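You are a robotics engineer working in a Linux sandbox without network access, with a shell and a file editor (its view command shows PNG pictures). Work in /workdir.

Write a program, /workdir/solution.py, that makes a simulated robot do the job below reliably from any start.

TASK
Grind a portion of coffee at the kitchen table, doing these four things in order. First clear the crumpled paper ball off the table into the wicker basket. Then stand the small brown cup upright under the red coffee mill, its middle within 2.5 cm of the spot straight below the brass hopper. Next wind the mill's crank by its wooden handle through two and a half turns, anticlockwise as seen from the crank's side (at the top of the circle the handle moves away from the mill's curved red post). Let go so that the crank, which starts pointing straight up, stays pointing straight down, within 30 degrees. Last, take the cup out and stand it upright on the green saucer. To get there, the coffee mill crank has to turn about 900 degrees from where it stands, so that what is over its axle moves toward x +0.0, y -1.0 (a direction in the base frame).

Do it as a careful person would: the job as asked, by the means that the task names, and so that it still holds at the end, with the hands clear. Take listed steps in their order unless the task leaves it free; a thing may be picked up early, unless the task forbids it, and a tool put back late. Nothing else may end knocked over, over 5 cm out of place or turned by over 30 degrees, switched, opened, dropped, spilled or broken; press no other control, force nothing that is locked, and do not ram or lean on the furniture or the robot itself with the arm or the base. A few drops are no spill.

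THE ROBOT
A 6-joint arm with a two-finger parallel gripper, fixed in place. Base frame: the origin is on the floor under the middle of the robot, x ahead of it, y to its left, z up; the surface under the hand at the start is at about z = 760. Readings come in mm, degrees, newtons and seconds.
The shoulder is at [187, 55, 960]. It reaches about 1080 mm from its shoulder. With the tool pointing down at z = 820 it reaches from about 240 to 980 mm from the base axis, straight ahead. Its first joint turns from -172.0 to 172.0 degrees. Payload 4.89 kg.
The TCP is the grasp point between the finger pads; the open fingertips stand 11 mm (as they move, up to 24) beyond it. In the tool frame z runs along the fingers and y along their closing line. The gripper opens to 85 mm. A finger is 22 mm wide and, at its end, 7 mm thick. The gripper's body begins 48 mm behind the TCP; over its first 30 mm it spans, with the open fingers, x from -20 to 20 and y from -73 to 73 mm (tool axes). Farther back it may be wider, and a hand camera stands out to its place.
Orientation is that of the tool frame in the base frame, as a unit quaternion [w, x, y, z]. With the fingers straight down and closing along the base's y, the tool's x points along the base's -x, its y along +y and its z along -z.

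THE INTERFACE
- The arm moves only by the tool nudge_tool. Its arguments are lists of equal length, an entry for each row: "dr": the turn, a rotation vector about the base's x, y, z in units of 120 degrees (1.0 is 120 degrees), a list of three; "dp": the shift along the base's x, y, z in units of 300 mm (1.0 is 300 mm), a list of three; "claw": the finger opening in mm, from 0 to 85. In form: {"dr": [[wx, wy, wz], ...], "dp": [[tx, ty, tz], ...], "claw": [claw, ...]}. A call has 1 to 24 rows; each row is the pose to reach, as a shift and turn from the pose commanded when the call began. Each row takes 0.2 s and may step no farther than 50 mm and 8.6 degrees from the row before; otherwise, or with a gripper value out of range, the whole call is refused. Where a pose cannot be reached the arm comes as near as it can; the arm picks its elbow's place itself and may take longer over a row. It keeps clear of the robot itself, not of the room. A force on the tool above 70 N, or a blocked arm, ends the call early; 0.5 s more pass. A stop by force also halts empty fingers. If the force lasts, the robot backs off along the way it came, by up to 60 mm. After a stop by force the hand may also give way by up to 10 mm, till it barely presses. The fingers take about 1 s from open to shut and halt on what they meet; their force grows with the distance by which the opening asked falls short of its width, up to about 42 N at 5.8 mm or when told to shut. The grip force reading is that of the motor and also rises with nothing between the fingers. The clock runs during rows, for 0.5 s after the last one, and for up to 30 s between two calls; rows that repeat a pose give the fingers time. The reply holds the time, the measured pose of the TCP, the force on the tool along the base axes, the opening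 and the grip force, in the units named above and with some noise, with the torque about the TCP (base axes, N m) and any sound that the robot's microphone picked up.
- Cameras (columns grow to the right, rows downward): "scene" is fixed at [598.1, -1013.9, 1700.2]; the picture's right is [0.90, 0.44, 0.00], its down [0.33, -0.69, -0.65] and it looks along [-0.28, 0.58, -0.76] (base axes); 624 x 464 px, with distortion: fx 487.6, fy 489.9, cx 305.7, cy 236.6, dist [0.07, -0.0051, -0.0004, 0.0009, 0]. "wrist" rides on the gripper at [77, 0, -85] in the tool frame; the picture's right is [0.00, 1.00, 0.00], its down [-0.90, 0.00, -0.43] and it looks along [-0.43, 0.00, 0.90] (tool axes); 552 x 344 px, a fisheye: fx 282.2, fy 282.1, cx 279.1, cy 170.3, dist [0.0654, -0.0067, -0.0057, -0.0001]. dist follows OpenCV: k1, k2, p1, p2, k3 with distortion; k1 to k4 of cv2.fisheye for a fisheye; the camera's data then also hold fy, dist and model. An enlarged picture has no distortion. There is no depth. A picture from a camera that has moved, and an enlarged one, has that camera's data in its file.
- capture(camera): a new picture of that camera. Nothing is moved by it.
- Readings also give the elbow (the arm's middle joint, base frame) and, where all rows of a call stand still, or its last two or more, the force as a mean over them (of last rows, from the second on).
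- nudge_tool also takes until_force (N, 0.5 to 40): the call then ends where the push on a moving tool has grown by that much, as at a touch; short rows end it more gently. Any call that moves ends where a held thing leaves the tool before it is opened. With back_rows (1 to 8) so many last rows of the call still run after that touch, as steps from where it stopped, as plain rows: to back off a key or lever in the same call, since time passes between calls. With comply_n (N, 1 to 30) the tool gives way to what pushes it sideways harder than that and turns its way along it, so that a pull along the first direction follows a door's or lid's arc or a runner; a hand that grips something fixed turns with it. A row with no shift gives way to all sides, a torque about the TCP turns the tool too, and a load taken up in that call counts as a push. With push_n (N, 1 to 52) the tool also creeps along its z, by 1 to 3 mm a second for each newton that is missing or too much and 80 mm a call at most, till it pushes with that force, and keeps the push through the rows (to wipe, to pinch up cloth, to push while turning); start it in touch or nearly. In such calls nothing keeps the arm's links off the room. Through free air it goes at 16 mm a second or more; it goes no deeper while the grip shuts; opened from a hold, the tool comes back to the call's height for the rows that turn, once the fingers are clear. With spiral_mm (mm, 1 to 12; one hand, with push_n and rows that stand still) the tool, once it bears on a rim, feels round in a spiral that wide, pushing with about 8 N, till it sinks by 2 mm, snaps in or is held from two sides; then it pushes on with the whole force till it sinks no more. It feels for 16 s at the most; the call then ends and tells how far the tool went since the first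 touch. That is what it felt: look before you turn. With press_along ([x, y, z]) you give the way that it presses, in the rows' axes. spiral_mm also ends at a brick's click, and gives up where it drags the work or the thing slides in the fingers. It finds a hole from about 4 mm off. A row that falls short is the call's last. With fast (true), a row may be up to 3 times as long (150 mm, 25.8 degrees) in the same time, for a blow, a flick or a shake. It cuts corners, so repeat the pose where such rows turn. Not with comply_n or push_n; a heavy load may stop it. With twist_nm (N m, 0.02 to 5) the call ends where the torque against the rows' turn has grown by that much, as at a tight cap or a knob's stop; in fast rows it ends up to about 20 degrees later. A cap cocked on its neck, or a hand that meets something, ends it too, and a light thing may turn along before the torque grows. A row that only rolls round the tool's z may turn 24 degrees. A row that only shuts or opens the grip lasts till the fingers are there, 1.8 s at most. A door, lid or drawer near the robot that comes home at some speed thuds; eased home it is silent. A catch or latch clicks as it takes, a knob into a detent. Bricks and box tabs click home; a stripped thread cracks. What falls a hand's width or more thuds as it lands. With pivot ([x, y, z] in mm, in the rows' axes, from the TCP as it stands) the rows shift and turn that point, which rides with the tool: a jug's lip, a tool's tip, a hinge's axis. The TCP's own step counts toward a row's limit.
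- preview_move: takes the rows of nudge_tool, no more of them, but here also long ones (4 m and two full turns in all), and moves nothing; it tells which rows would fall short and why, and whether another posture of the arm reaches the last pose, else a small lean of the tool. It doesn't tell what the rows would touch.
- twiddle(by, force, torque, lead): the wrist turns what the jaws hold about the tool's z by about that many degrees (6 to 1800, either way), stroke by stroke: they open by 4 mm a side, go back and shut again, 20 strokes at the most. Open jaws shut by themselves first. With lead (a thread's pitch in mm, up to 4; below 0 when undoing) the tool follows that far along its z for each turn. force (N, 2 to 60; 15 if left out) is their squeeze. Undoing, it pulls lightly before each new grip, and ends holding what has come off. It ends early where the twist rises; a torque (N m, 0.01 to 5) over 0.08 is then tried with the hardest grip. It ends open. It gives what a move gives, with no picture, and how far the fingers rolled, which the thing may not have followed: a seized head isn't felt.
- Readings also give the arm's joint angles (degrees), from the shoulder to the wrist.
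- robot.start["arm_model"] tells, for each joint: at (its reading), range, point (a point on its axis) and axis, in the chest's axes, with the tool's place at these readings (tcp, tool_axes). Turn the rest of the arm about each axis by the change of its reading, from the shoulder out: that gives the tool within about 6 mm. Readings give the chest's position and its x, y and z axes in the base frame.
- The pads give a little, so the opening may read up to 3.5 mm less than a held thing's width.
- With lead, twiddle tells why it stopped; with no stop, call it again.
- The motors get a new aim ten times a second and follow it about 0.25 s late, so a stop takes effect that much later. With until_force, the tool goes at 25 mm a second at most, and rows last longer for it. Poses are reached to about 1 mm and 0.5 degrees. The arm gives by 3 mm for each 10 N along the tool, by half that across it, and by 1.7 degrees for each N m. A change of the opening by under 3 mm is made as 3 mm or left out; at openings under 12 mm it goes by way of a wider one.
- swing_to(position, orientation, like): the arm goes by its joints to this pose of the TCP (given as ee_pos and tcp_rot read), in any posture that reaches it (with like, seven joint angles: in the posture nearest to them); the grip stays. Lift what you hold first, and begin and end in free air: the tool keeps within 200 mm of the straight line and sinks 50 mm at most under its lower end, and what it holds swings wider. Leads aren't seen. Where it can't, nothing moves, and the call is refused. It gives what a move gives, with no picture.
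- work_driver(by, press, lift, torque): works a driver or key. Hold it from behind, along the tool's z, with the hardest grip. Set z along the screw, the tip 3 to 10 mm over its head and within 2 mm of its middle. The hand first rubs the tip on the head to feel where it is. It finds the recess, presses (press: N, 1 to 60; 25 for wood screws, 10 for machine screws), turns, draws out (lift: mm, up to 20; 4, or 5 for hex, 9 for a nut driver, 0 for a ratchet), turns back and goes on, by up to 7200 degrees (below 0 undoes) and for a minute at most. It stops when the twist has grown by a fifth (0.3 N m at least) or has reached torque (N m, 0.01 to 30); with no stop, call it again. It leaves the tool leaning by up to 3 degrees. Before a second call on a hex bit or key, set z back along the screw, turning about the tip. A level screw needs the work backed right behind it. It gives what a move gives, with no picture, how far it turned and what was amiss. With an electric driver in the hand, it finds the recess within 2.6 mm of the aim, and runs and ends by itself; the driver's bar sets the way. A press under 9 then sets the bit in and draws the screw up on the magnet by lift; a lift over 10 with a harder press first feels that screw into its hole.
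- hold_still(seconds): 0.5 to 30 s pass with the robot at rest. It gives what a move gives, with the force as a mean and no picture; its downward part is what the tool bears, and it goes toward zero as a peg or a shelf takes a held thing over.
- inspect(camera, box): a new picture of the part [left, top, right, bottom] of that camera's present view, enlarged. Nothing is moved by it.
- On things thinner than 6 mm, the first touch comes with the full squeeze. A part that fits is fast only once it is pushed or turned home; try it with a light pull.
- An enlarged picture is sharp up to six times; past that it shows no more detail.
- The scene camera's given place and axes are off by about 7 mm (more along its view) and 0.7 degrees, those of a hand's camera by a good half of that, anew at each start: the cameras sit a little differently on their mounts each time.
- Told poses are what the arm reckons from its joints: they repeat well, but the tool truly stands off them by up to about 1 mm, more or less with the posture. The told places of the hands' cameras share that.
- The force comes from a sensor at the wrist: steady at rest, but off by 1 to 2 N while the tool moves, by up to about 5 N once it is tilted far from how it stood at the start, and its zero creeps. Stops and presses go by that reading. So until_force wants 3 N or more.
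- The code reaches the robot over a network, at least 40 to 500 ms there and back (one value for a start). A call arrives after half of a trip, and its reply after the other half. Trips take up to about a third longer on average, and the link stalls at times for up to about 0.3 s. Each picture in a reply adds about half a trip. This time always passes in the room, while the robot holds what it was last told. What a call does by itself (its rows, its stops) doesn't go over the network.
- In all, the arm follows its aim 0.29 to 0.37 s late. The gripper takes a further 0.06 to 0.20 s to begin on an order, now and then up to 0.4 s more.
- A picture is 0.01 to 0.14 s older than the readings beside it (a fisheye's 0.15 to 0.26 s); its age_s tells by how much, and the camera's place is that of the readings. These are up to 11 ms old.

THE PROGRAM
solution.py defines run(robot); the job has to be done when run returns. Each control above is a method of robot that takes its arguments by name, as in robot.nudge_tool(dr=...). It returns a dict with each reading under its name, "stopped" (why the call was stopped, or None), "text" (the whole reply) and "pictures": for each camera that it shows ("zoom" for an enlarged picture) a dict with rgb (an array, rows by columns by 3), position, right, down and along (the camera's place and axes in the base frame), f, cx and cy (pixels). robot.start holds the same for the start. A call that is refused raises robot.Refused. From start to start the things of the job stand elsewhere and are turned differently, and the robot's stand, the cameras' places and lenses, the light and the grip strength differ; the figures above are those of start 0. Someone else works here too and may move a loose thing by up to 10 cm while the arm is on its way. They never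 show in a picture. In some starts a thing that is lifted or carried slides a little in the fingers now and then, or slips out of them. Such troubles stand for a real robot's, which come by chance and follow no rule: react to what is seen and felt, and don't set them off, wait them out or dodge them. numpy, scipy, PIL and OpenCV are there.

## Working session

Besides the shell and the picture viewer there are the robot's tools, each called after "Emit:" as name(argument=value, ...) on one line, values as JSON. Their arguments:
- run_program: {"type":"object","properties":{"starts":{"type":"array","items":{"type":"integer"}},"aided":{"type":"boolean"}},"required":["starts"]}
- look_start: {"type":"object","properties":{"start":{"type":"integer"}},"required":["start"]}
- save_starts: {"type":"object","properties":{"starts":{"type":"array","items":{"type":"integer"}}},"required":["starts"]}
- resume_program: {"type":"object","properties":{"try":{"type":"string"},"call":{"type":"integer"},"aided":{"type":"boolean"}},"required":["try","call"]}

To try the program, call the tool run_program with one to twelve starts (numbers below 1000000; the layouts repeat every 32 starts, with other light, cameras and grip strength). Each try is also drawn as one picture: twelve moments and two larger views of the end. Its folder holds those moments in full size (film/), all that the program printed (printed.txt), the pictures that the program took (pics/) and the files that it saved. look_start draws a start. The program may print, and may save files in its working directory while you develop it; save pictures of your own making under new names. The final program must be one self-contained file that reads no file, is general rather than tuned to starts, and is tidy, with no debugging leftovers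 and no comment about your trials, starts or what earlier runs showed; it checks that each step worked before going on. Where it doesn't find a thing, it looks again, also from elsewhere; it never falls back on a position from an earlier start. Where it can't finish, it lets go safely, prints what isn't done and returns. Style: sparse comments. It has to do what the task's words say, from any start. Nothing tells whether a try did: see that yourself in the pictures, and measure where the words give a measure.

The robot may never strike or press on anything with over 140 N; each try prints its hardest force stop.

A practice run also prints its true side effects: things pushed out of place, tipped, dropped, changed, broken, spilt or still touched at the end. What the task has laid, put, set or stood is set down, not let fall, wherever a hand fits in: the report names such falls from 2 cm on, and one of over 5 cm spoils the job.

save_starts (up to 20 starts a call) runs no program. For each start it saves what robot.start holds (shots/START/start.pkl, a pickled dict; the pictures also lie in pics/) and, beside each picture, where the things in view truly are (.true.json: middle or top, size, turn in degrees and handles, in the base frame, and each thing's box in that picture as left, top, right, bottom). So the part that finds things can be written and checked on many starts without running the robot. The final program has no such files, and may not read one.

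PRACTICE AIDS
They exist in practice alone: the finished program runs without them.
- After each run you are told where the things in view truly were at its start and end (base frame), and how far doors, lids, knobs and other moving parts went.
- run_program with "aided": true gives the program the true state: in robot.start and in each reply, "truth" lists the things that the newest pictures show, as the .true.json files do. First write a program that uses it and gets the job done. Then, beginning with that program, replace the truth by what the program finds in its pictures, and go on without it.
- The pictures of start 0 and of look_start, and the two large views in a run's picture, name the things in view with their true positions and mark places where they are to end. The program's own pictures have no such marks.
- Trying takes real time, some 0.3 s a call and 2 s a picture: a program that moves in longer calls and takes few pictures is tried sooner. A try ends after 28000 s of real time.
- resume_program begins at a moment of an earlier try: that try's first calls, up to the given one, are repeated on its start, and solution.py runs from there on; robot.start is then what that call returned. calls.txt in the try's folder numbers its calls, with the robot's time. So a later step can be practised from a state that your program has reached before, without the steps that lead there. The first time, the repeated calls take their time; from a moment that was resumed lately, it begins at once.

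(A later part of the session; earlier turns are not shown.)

View /workdir/view/m_scene_0.jpg

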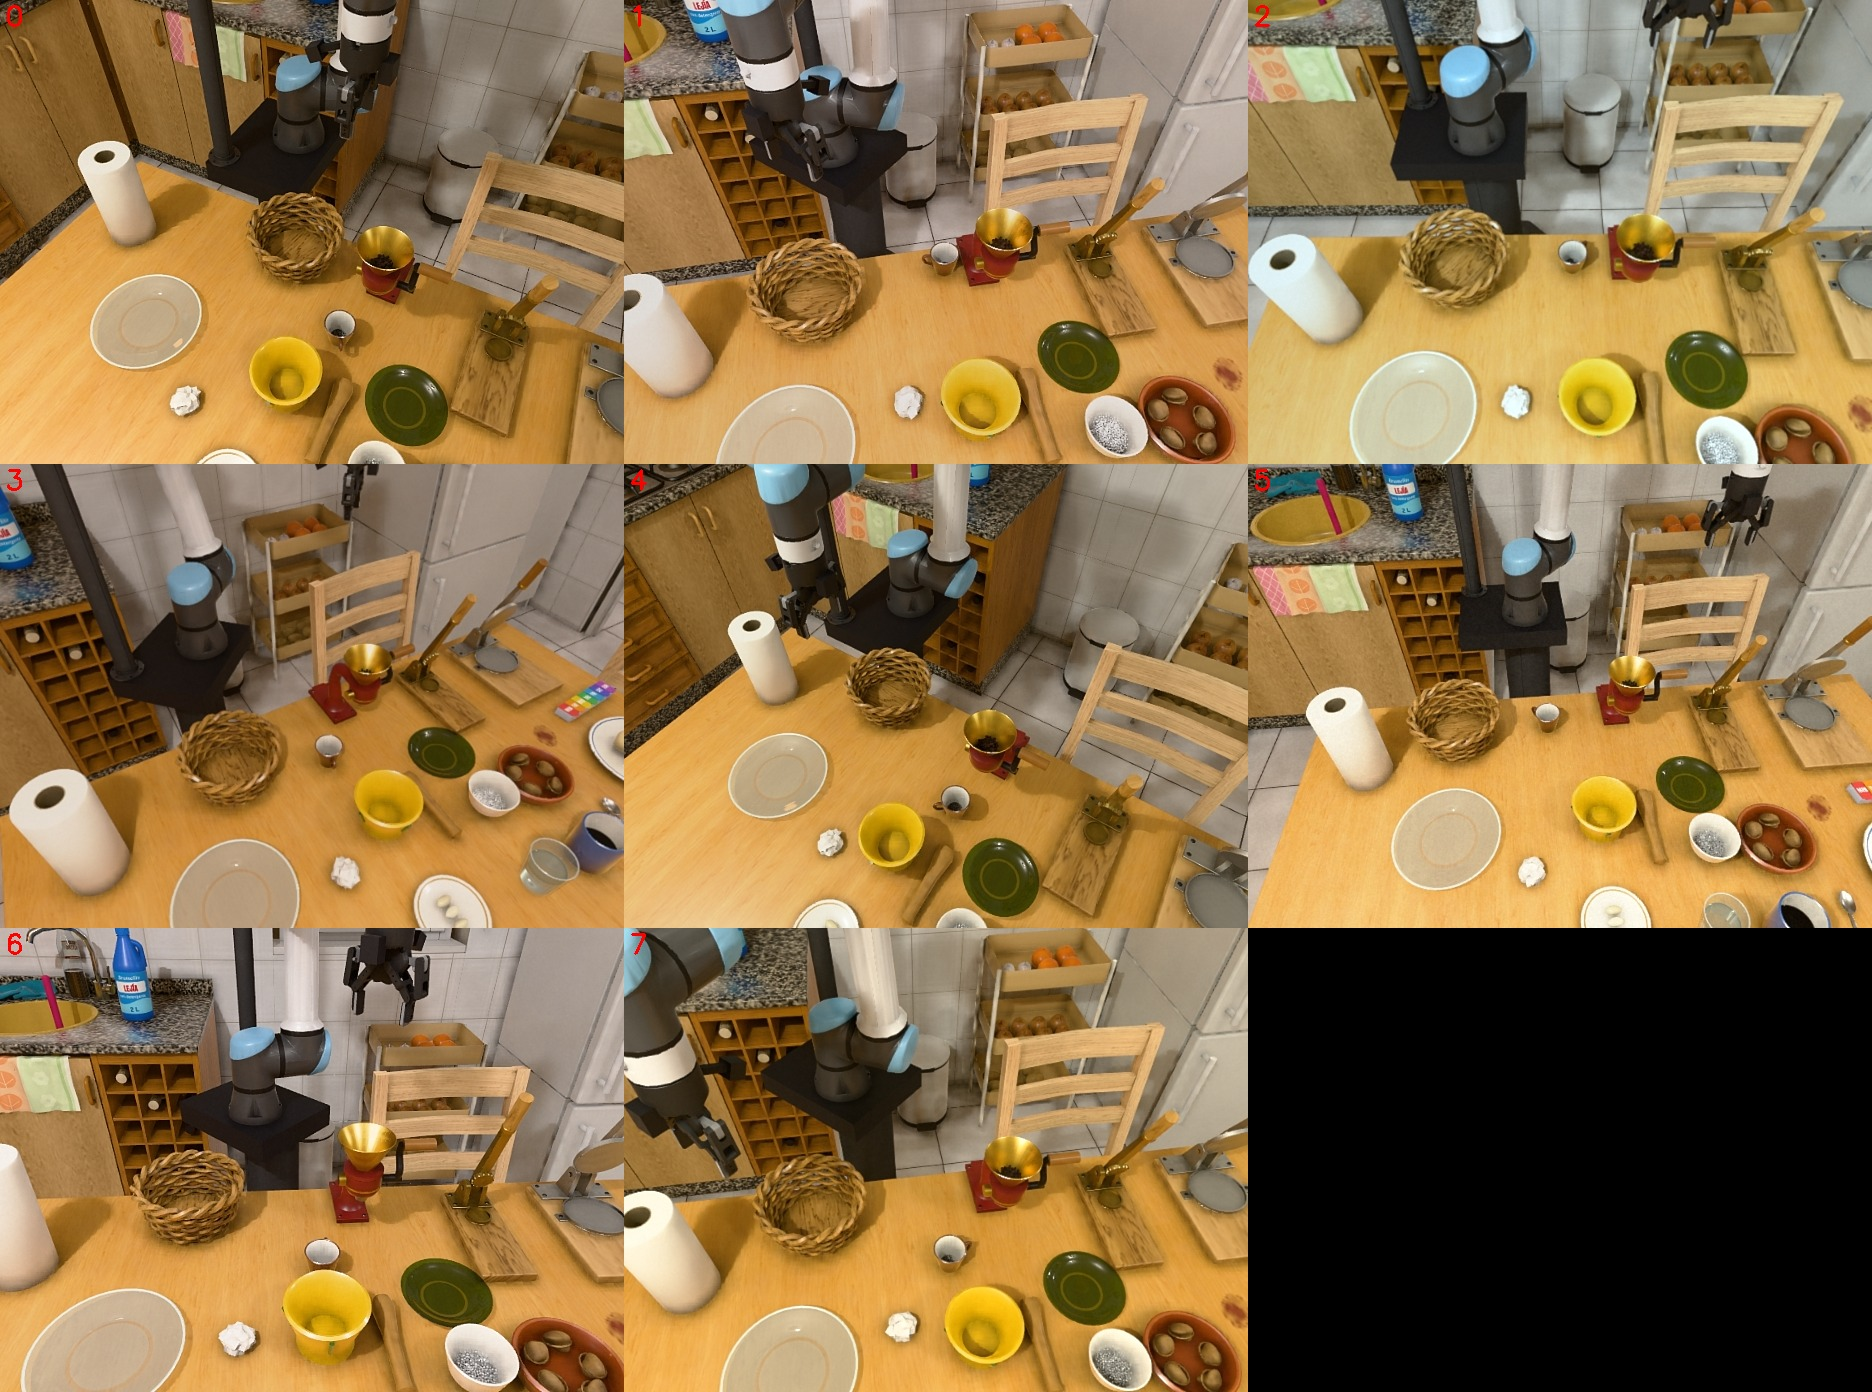

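View /workdir/view/m_wrist_0.jpg

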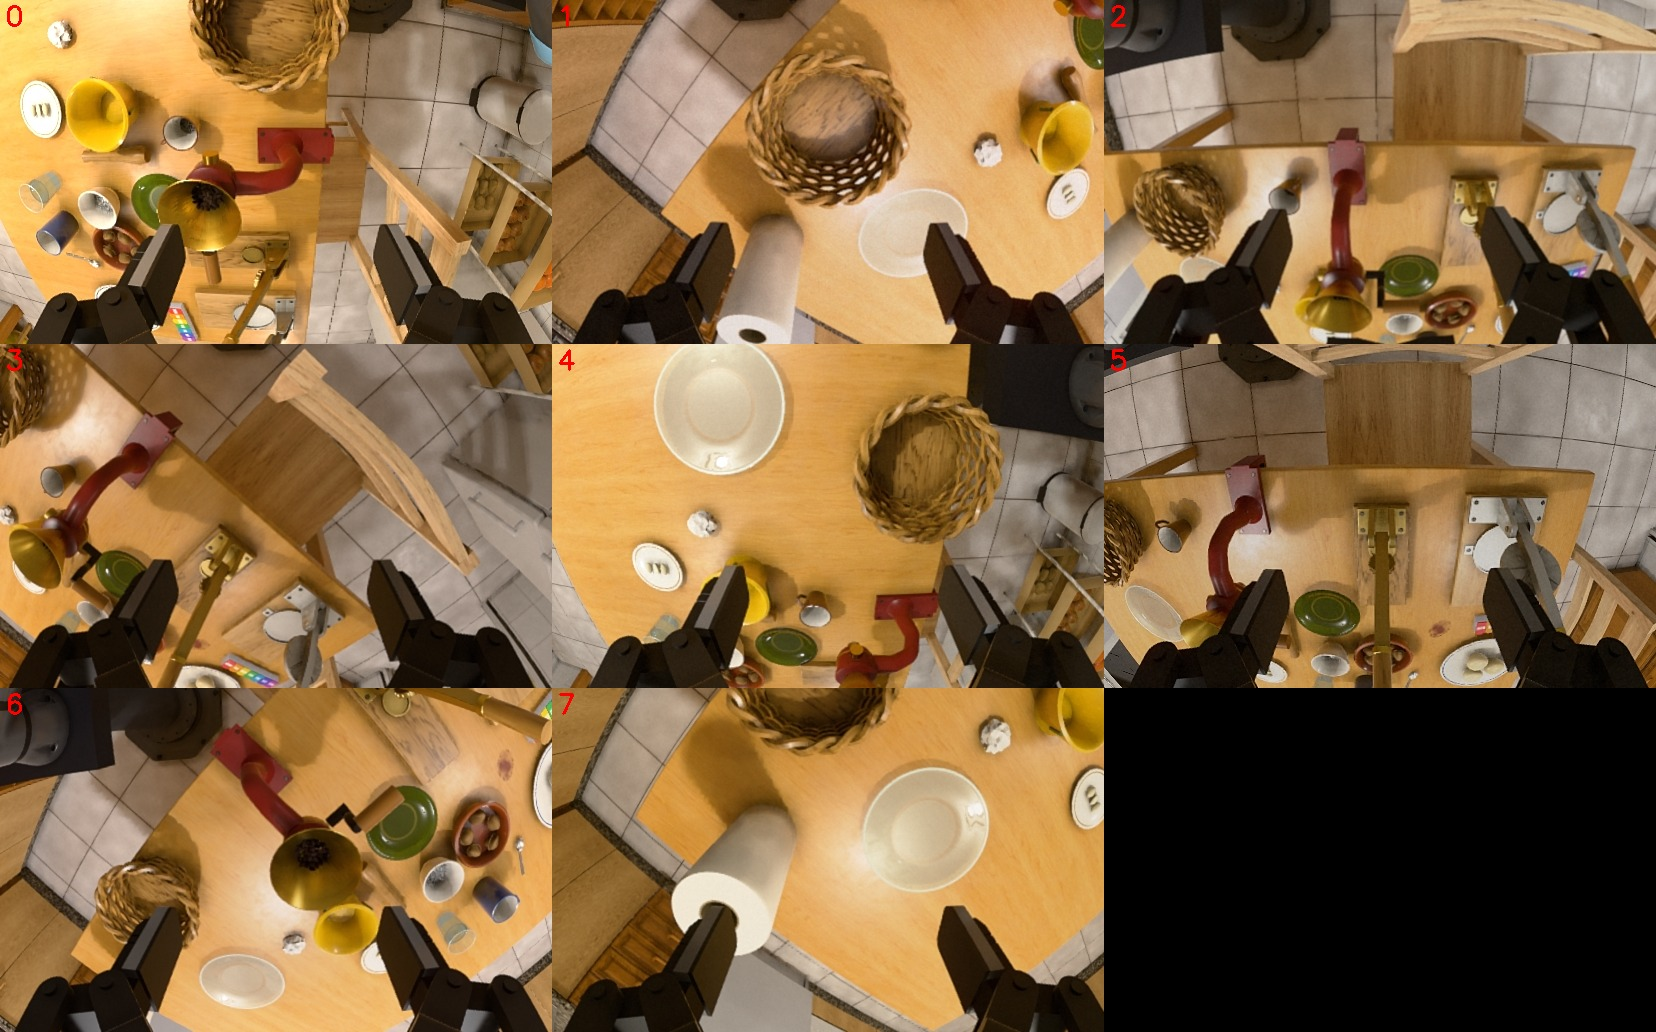

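```bash
cd /workdir; cat > dev/summ2.py <<'E'
import pickle, json, numpy as np
def truth(i):
    t={}
    for c in ('scene','wrist'):
        for x in json.load(open(f'shots/{i}/pics/000_{c}.true.json'))['things']:
            t.setdefault(x['name'],x)
    return t
if __name__=='__main__':
  for i in range(32):
    s=pickle.load(open(f'shots/{i}/start.pkl','rb'))
    t=truth(i)
    sp=t['spot under the coffee mill']; o=np.array(sp['top']); a=np.radians(sp['yaw'])
    R=np.array([[np.cos(a),-np.sin(a),0],[np.sin(a),np.cos(a),0],[0,0,1]])
    L=lambda p: np.round((R.T@(np.array(p)-o))[:2]).astype(int).tolist()
    g=lambda n: L(t[n]['centre']) if n in t else None
    print(i,'yaw',int(sp['yaw']),'spot',o[:2].astype(int).tolist(),'robot',L([0,0,0]),'ball',g('paper ball'),'bask',g('wicker basket'),'cup',g('coffee cup'),int((t['coffee cup']['yaw']-sp['yaw']+180)%360-180),'sauc',g('glass saucer'),'ee',L(s['ee_pos']),'cam',L(s['pictures']['scene']['position']))
E
python3 dev/summ2.py
```

```text
0 yaw 0 spot [470, -445] robot [-470, 445] ball [-250, -336] bask [-230, 80] cup [-40, -85] -63 sauc [130, -155] ee [-113, 95] cam [128, -569]
1 yaw 135 spot [230, 612] robot [-270, 595] ball [-211, -187] bask [-380, 62] cup [-91, 117] 172 sauc [130, -154] ee [-346, 90] cam [-246, -556]
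2 yaw 90 spot [545, 370] robot [-370, 545] ball [-240, -213] bask [-376, 71] cup [-117, 100] 49 sauc [130, -155] ee [71, 304] cam [-162, -498]
3 yaw 45 spot [576, -194] robot [-270, 544] ball [-227, -284] bask [-324, 35] cup [-114, -45] -105 sauc [130, -156] ee [161, 328] cam [-485, -570]
4 yaw 0 spot [570, -445] robot [-570, 445] ball [-213, -290] bask [-338, 98] cup [-33, -83] -135 sauc [130, -155] ee [-374, -38] cam [195, -492]
5 yaw 90 spot [595, 220] robot [-220, 595] ball [-251, -327] bask [-418, 55] cup [-192, 72] 140 sauc [130, -155] ee [263, 250] cam [-229, -714]
6 yaw 135 spot [265, 506] robot [-170, 545] ball [-233, -225] bask [-340, 91] cup [-80, -77] 76 sauc [129, -155] ee [22, 82] cam [-168, -715]
7 yaw 135 spot [194, 576] robot [-270, 544] ball [-232, -182] bask [-387, 79] cup [-110, -57] 19 sauc [130, -156] ee [-478, -48] cam [-235, -558]
8 yaw 135 spot [230, 612] robot [-270, 595] ball [-238, -281] bask [-370, 77] cup [-126, -3] -108 sauc [130, -154] ee [-49, 147] cam [-7, -607]
9 yaw 45 spot [647, -124] robot [-370, 545] ball [-220, -305] bask [-415, 37] cup [-184, 119] -84 sauc [131, -155] ee [-173, 20] cam [-177, -687]
10 yaw 135 spot [301, 612] robot [-220, 646] ball [-255, -278] bask [-387, 91] cup [-134, -42] 137 sauc [130, -154] ee [-162, 184] cam [211, -611]
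11 yaw 90 spot [595, 220] robot [-220, 595] ball [-225, -333] bask [-350, 88] cup [-130, -39] -9 sauc [130, -155] ee [-88, 23] cam [-514, -419]
12 yaw 45 spot [718, 18] robot [-520, 495] ball [-229, -373] bask [-388, 63] cup [-83, -45] 154 sauc [129, -155] ee [-430, -52] cam [454, -505]
13 yaw 90 spot [595, 220] robot [-220, 595] ball [-245, -154] bask [-399, 52] cup [-115, 111] -127 sauc [130, -155] ee [230, 299] cam [-376, -765]
14 yaw 45 spot [576, -195] robot [-269, 545] ball [-99, -105] bask [-341, 55] cup [-156, 1] -111 sauc [131, -155] ee [0, -5] cam [-184, -640]
15 yaw 45 spot [541, -230] robot [-220, 545] ball [-249, -240] bask [-368, -15] cup [-93, 57] 29 sauc [130, -154] ee [-243, 47] cam [347, 435]
16 yaw 90 spot [445, 370] robot [-370, 445] ball [-213, -290] bask [-336, 74] cup [-108, 80] -110 sauc [130, -155] ee [87, 318] cam [-524, -574]
17 yaw 90 spot [645, 220] robot [-220, 645] ball [-203, -294] bask [-415, 83] cup [-77, -44] -105 sauc [130, -155] ee [94, 181] cam [342, -391]
18 yaw 0 spot [370, -545] robot [-370, 545] ball [-218, -290] bask [-382, 48] cup [-158, 37] 99 sauc [130, -155] ee [-306, 100] cam [-344, -611]
19 yaw 90 spot [445, 570] robot [-570, 445] ball [-248, -285] bask [-381, 29] cup [-84, -89] 154 sauc [130, -155] ee [-305, -132] cam [203, -734]
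20 yaw 45 spot [541, -230] robot [-220, 545] ball [-261, -342] bask [-385, 52] cup [-121, 2] -173 sauc [130, -154] ee [126, 104] cam [211, -633]
21 yaw 45 spot [576, -194] robot [-270, 544] ball [-248, -340] bask [-422, 91] cup [-205, 109] -86 sauc [130, -156] ee [-46, 31] cam [-720, -903]
22 yaw 90 spot [445, 470] robot [-470, 445] ball [-223, -179] bask [-321, 82] cup [-148, -54] 71 sauc [130, -155] ee [-84, 39] cam [-323, -468]
23 yaw 135 spot [265, 576] robot [-220, 595] ball [-206, -234] bask [-360, 67] cup [-115, -59] -161 sauc [130, -156] ee [216, 285] cam [-357, -617]
24 yaw 90 spot [595, 220] robot [-220, 595] ball [-254, -317] bask [-368, -15] cup [-130, -67] 13 sauc [130, -155] ee [46, 161] cam [-350, -532]
25 yaw 90 spot [545, 270] robot [-270, 545] ball [-230, -237] bask [-285, 68] cup [-92, 98] -107 sauc [130, -155] ee [-205, 110] cam [-227, -534]
26 yaw 90 spot [445, 470] robot [-470, 445] ball [-249, -348] bask [-402, 64] cup [-141, 115] 59 sauc [130, -155] ee [-444, -76] cam [-393, -675]
27 yaw 90 spot [595, 220] robot [-220, 595] ball [-232, -291] bask [-419, 96] cup [-203, 83] 48 sauc [130, -155] ee [232, 266] cam [95, -937]
28 yaw 90 spot [595, 220] robot [-220, 595] ball [-251, -229] bask [-407, 69] cup [-200, 128] -64 sauc [130, -155] ee [-33, 159] cam [292, -613]
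29 yaw 135 spot [265, 576] robot [-220, 595] ball [-220, -250] bask [-412, 35] cup [-101, -83] 27 sauc [130, -156] ee [-485, 101] cam [83, -690]
30 yaw 90 spot [595, 220] robot [-220, 595] ball [-259, -210] bask [-364, 71] cup [-78, 114] 108 sauc [130, -155] ee [186, 200] cam [-323, -634]
31 yaw 90 spot [595, 220] robot [-220, 595] ball [-229, -234] bask [-320, 50] cup [-15, -80] -20 sauc [130, -155] ee [-367, 54] cam [-104, -493]
```

View /workdir/view/m_scene_1.jpg

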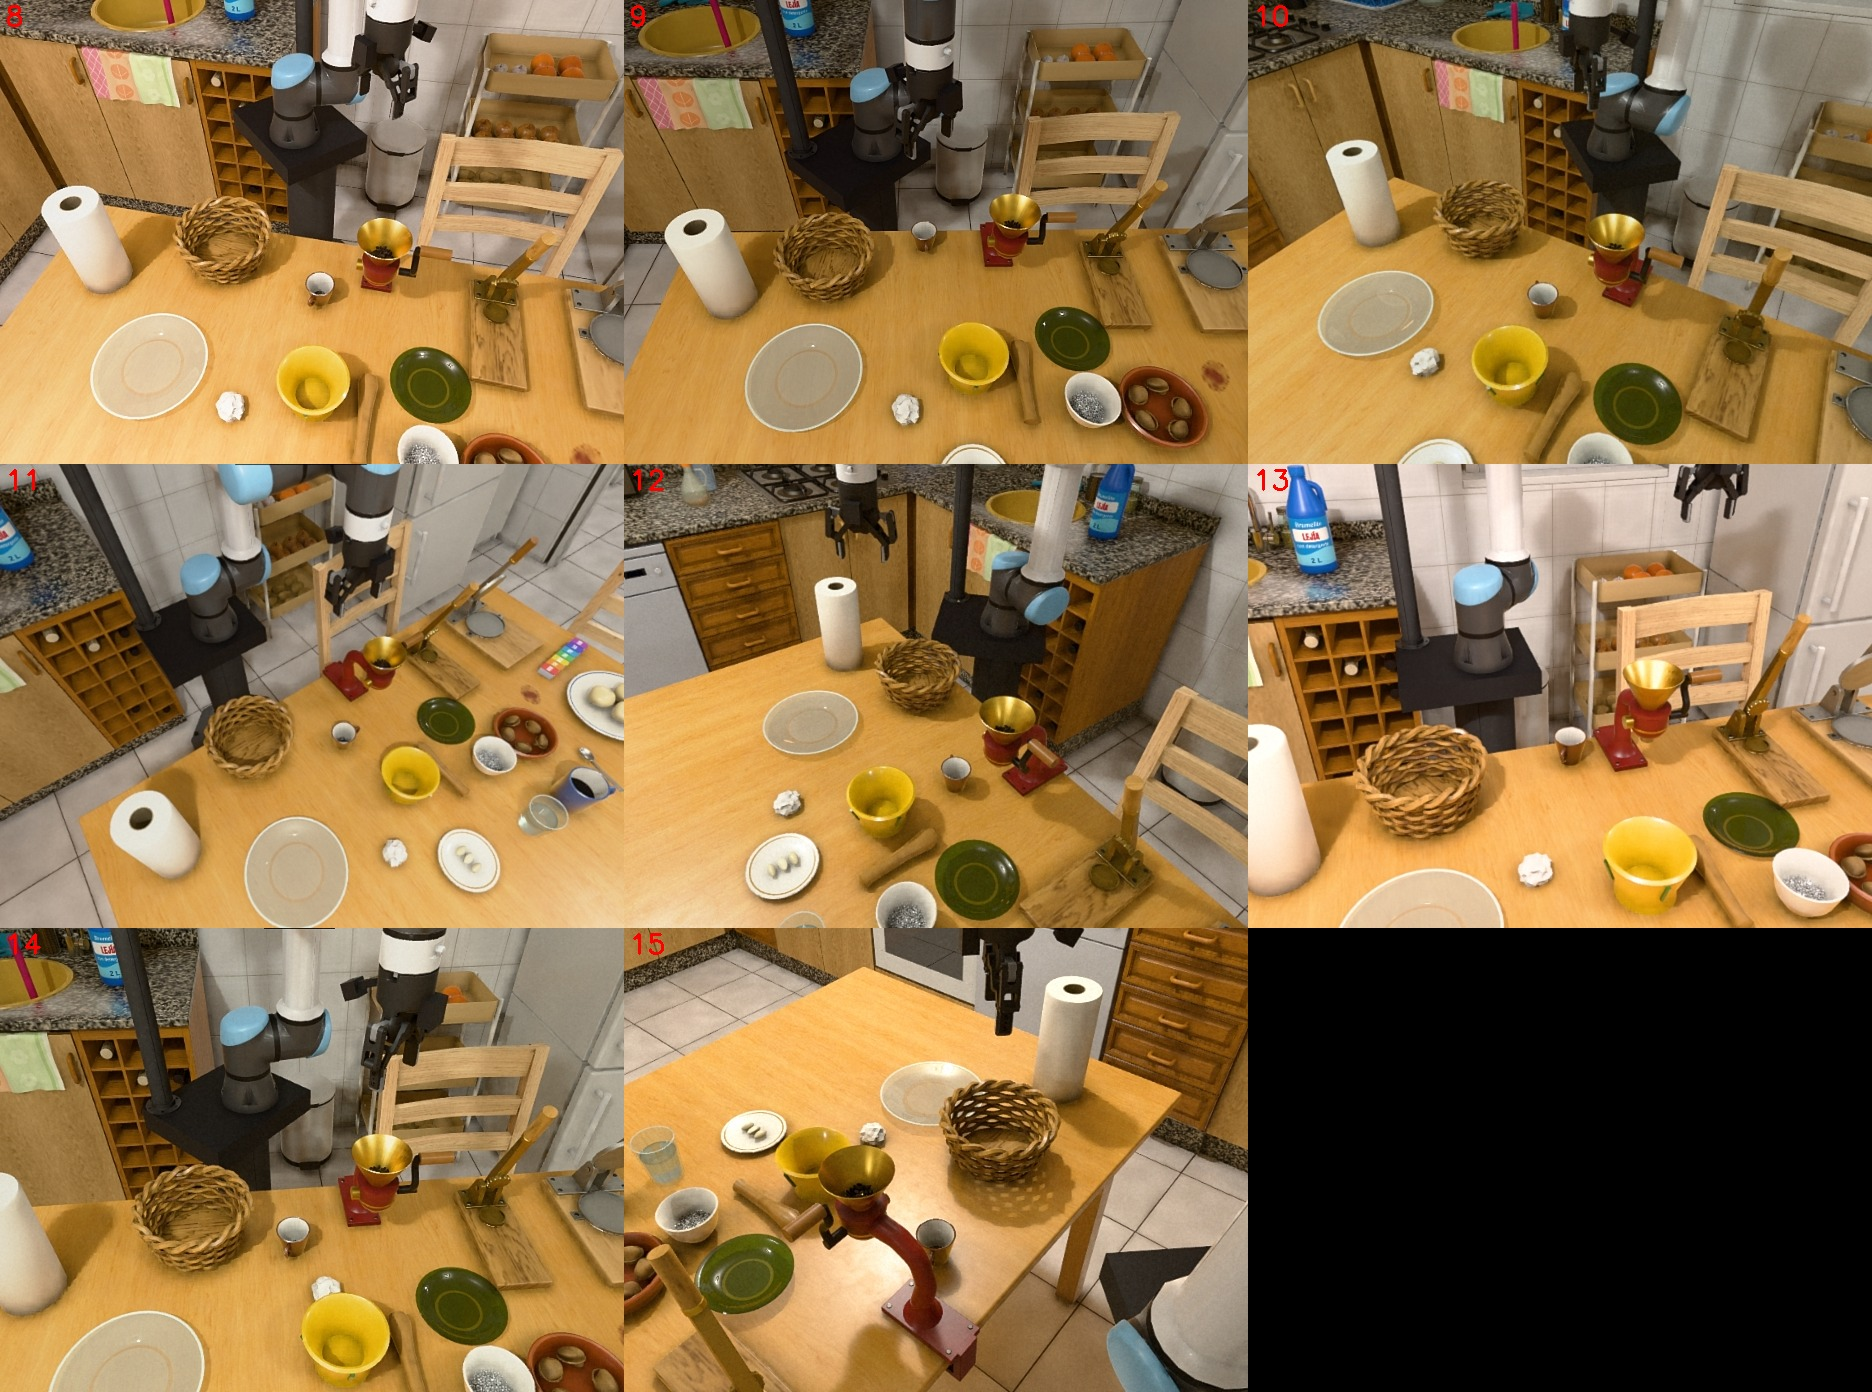

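View /workdir/view/m_scene_2.jpg

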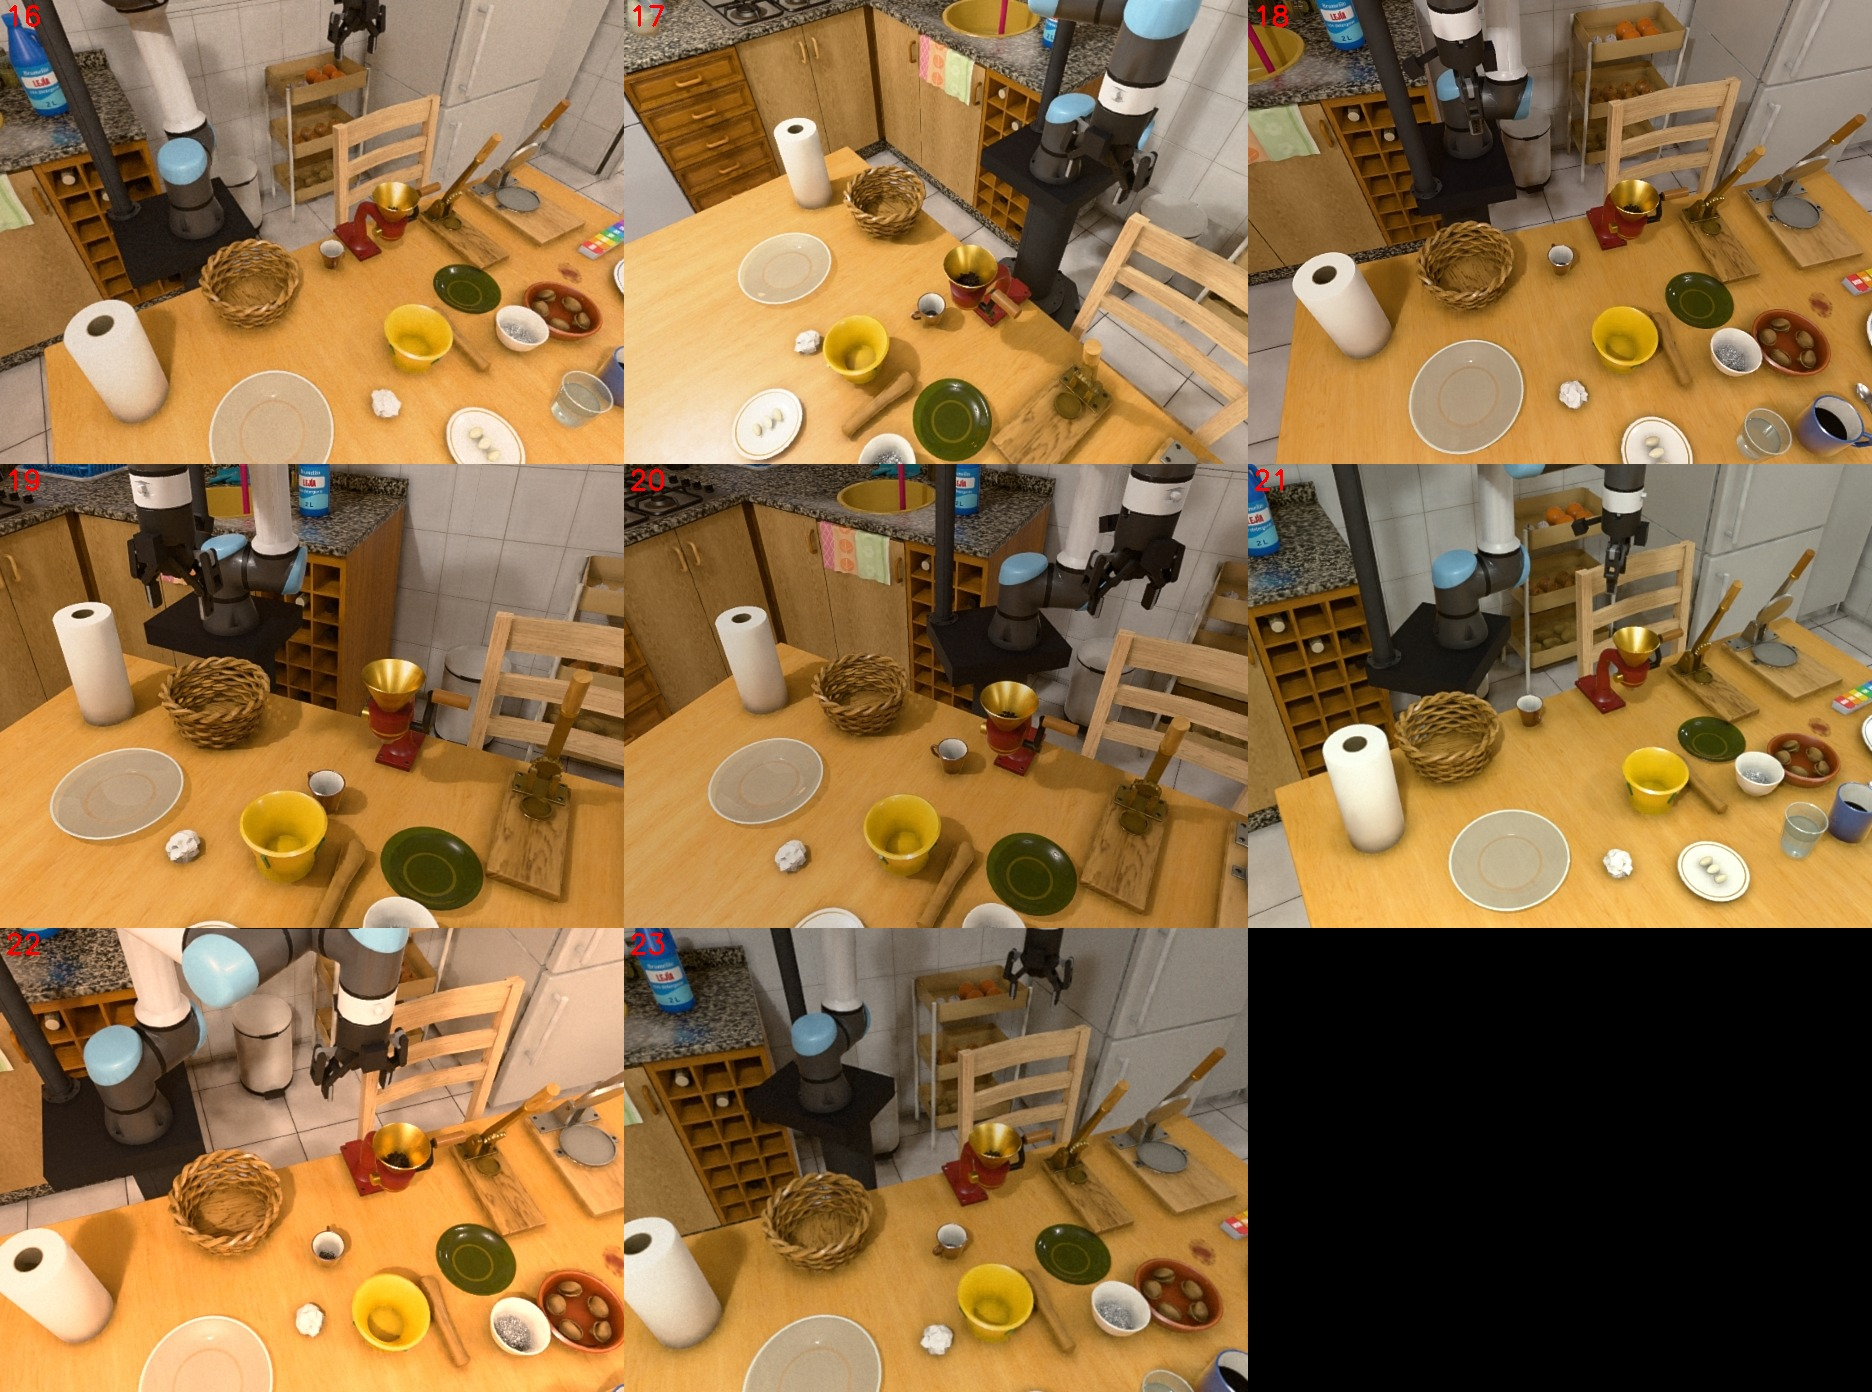

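View /workdir/view/m_scene_3.jpg

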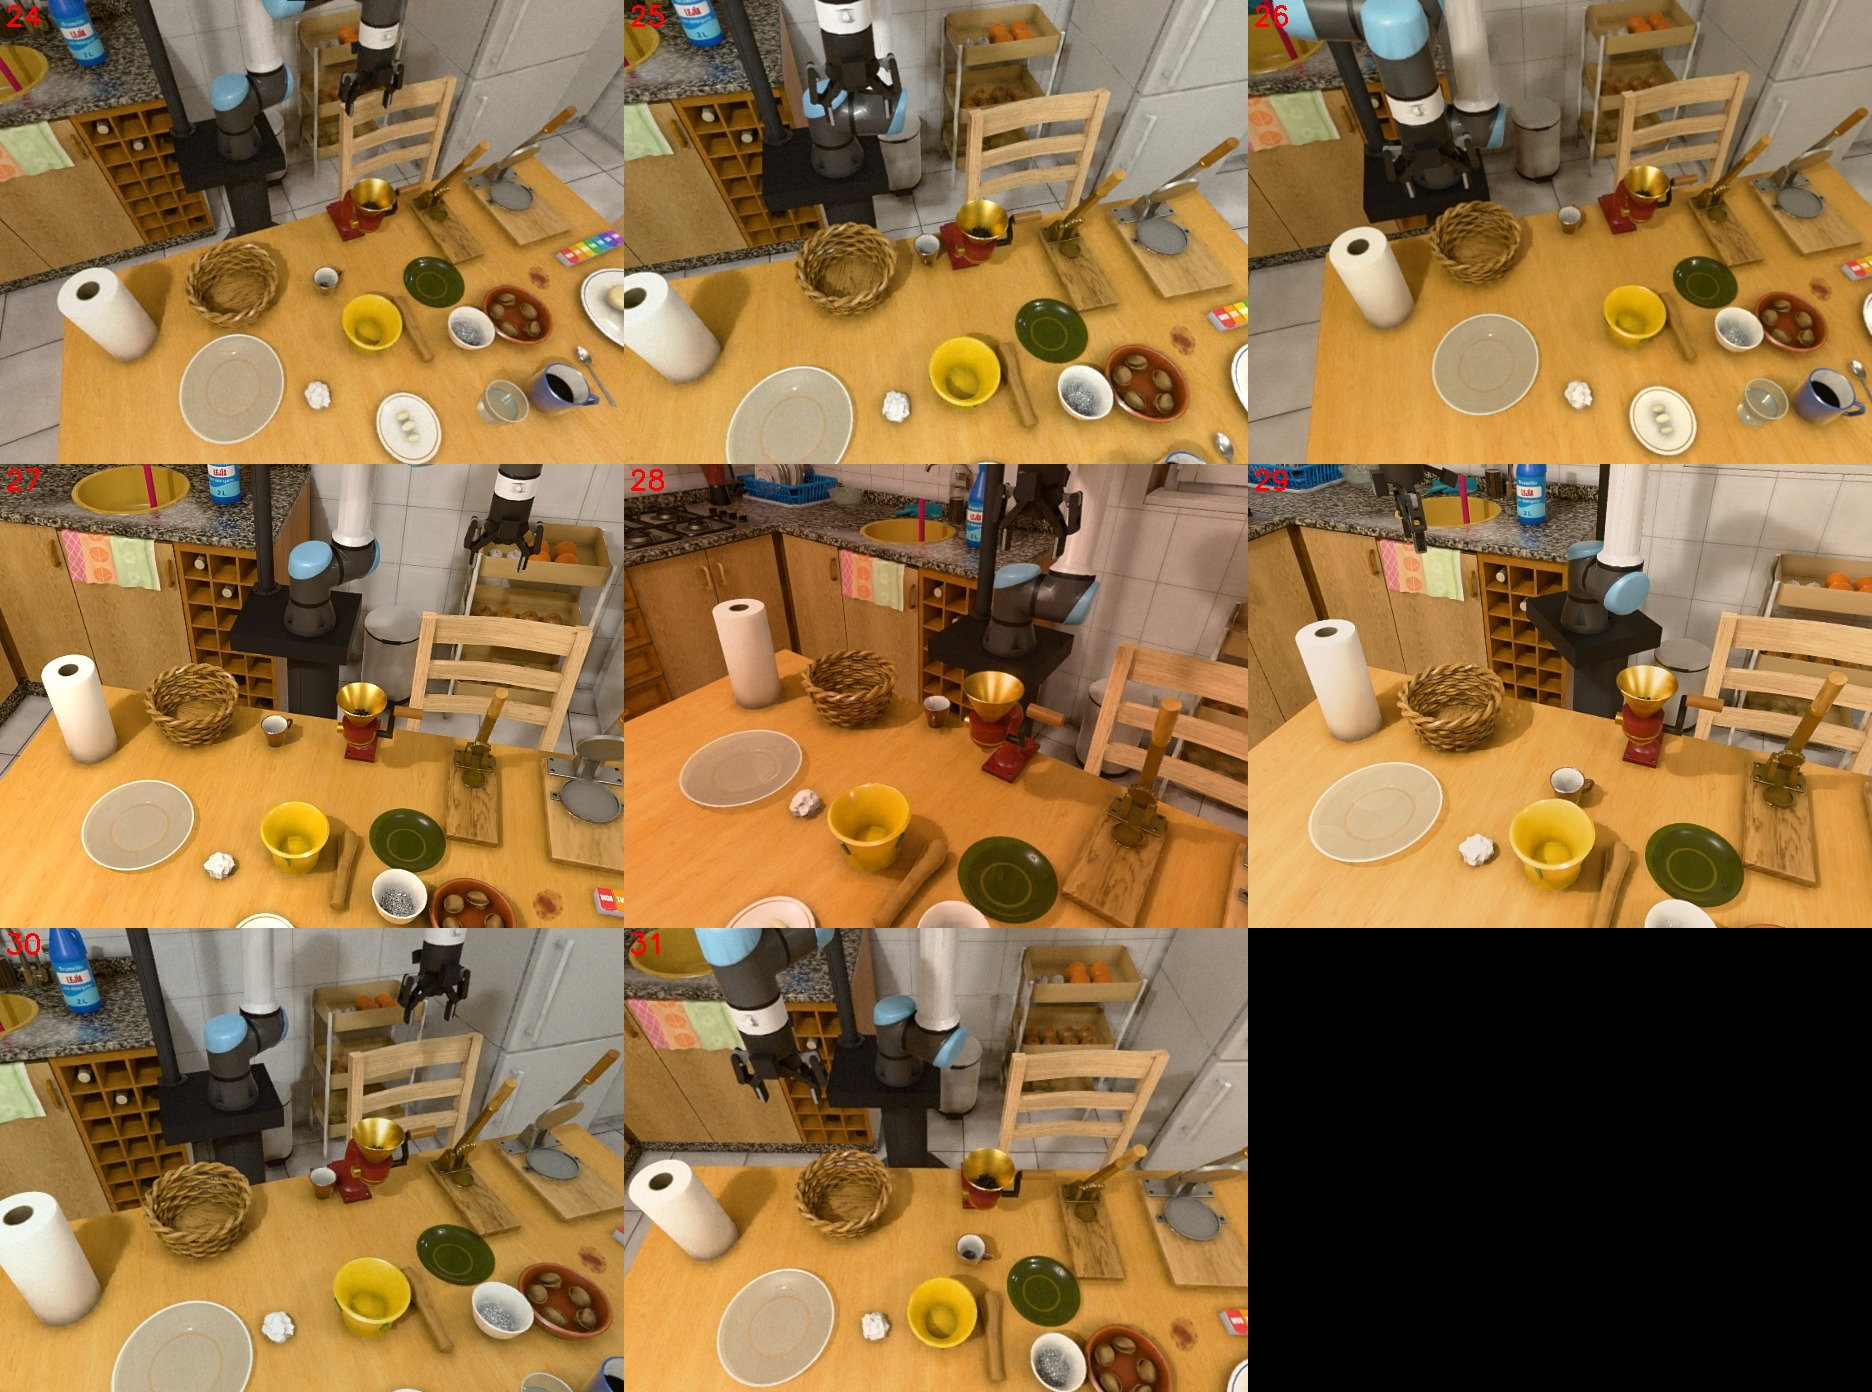

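```bash
cd /workdir; cat > solution.py <<'E'
import numpy as np, pickle, time, os, sys
from scipy.spatial.transform import Rotation as Rot

def run(robot):
    print(os.getcwd(), sys.version, [m for m in dir(robot) if not m.startswith('_')])
    s = robot.start
    print(s.keys())
    for box in ([345, 215, 455, 310], [310, 300, 370, 360], [160, 375, 215, 425], [290, 0, 420, 150]):
        r = robot.inspect(camera='scene', box=box)
        print(r['text'])
        print({k: (v if k != 'rgb' else v.shape) for k, v in r['pictures']['zoom'].items()})
    r = robot.inspect(camera='wrist', box=[150, 100, 340, 290])
    print({k: (v if k != 'rgb' else v.shape) for k, v in r['pictures']['zoom'].items()})
    r = robot.nudge_tool(dr=[[0, 0, 0]] * 2, dp=[[0, 0, 0.1], [0, 0, 0.2]], claw=[85, 85])
    print(r['text'], r.keys(), r['pictures'].keys())
    r = robot.preview_move(dr=[[0, 0, 0]] * 2, dp=[[0, 0, 0.1], [3, 0, 0.2]], claw=[85, 85])
    print(r)
    r = robot.capture(camera='wrist')
    print(r['text'], r.keys(), r['pictures'].keys())
    r = robot.hold_still(seconds=0.5)
    print(r['text'], r.keys(), r['pictures'].keys())
E
```

```text
(no output)
```

Emit:
run_program(starts=[0], aided=true)

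```text
start 0: the program ran to its end; ended at 3 s after 9 calls; force stops 0; side effects: none; picture: runs/003_start0/film.png
truly, at the start (base frame, mm): paper ball middle [220.0, -781.0, 778.0], turned 56.0 degrees; wicker basket middle [240.0, -365.0, 812.0], turned -101.0 degrees; coffee cup middle [430.0, -530.0, 789.0], turned -63.0 degrees; spot under the coffee mill top [470.0, -445.0, 760.0], turned 0.0 degrees; coffee mill crank middle [550.0, -445.0, 963.0], turned to 0.0 degrees (shut 0.0, open 360.0); glass saucer middle [600.0, -600.0, 771.0], turned 0.0 degrees; nutcracker lever middle [730.0, -410.0, 950.0], turned to 0.0 degrees (shut 0.0, open 76.0)
truly, at the end (base frame, mm): paper ball middle [220.0, -781.0, 778.0], turned 56.0 degrees; wicker basket middle [240.0, -365.0, 812.0], turned -101.0 degrees; coffee cup middle [430.0, -530.0, 789.0], turned -63.0 degrees; spot under the coffee mill top [470.0, -445.0, 760.0], turned 0.0 degrees; coffee mill crank middle [550.0, -445.0, 963.0], turned to 0.0 degrees (shut 0.0, open 360.0); glass saucer middle [600.0, -600.0, 771.0], turned 0.0 degrees
truly, parts that move: coffee mill crank turns from 0 (shut) to 360 (open) degrees: 0 at the start, 0 to 0 on the way, 0 at the end; nutcracker lever turns from 0 (shut) to 76 (open) degrees: 0 at the start, 0 to 0 on the way, 0 at the end
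rce: [-0.1, 0.0, 0.4]
ft_torque: [0.0, -0.02, 0.0]
width: 85.1
grasp_force: 0.1
joint angles: [-66.6, -5.2, 0.0, 79.1, 74.0, 90.0, -66.6]
elbow: [50.8, 38.3, 1382.9]
joints allow a turn about the tool's z of: [240.0, -100.0]
chest position: [0.0, 0.1, 960.1]
chest axes: [[1.0, 0.0, 0.0], [0.0, 1.0, 0.0], [0.0, 0.0, 1.0]] dict_keys(['stopped', 'text', 't', 'ee_pos', 'tcp_rot', 'force', 'ft_torque', 'width', 'grasp_force', 'joint angles', 'elbow', "joints allow a turn about the tool's z of", 'chest position', 'chest axes', 'truth', 'pictures']) dict_keys([])
{'stopped': None, 'text': 'would fall short: row 2 (row 2: joint 3 at its end (1 is at the shoulder); short by 593.0 mm and 0.0 degrees; no clear posture reaches the last pose from here)', 'would fall short': 'row 2 (row 2: joint 3 at its end (1 is at the shoulder); short by 593.0 mm and 0.0 degrees; no clear posture reaches the last pose from here)', 'truth': [{'name': 'paper ball', 'centre': [220.0, -781.0, 778.0], 'size': [63.0, 55.0, 35.0], 'yaw': 56.0, 'tilt': 0, 'foot_top_z': [760.0, 795.0]}, {'name': 'wicker basket', 'centre': [240.0, -365.0, 812.0], 'size': [222.0, 222.0, 104.0], 'yaw': -101.0, 'tilt': 0, 'foot_top_z': [760.0, 864.0]}, {'name': 'coffee cup', 'centre': [430.0, -530.0, 789.0], 'size': [85.0, 63.0, 59.0], 'yaw': -63.0, 'tilt': 0, 'foot_top_z': [760.0, 819.0]}, {'name': 'spot under the coffee mill', 'top': [470.0, -445.0, 760.0], 'size': [80.0, 80.0], 'yaw': 0.0}, {'name': 'coffee mill crank', 'centre': [550.0, -445.0, 963.0], 'handles': [[570.0, -445.0, 986.0]], 'moves': 'turns', 'axis': [1.0, 0.0, 0.0], 'pivot': [520.0, -445.0, 915.0], 'now': 0.0, 'shut_open': [0.0, 360.0]}, {'name': 'glass saucer', 'centre': [600.0, -600.0, 771.0], 'size': [158.0, 158.0, 22.0], 'yaw': 0.0, 'tilt': 0, 'foot_top_z':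 [760.0, 782.0]}], 'pictures': {}}
taken dict_keys(['stopped', 'text', 'taken', 'truth', 'pictures']) dict_keys(['wrist'])
t: 3.1
ee_pos: [356.7, -349.6, 1250.3]
tcp_rot: [0.0, 0.0, 1.0, 0.0]
force: [0.0, -0.2, 0.2]
mean force: [0.0, -0.03, 0.14]
ft_torque: [0.02, 0.0, 0.0]
width: 85.1
grasp_force: 0.0
joint angles: [-66.6, -5.1, 0.0, 79.0, 73.9, 90.0, -66.6]
elbow: [50.8, 38.3, 1382.9]
chest position: [0.0, 0.1, 960.1]
chest axes: [[1.0, 0.0, 0.0], [0.0, 1.0, 0.0], [0.0, 0.0, 1.0]] dict_keys(['stopped', 'text', 't', 'ee_pos', 'tcp_rot', 'force', 'mean force', 'ft_torque', 'width', 'grasp_force', 'joint angles', 'elbow', 'chest position', 'chest axes', 'truth', 'pictures']) dict_keys([])
```

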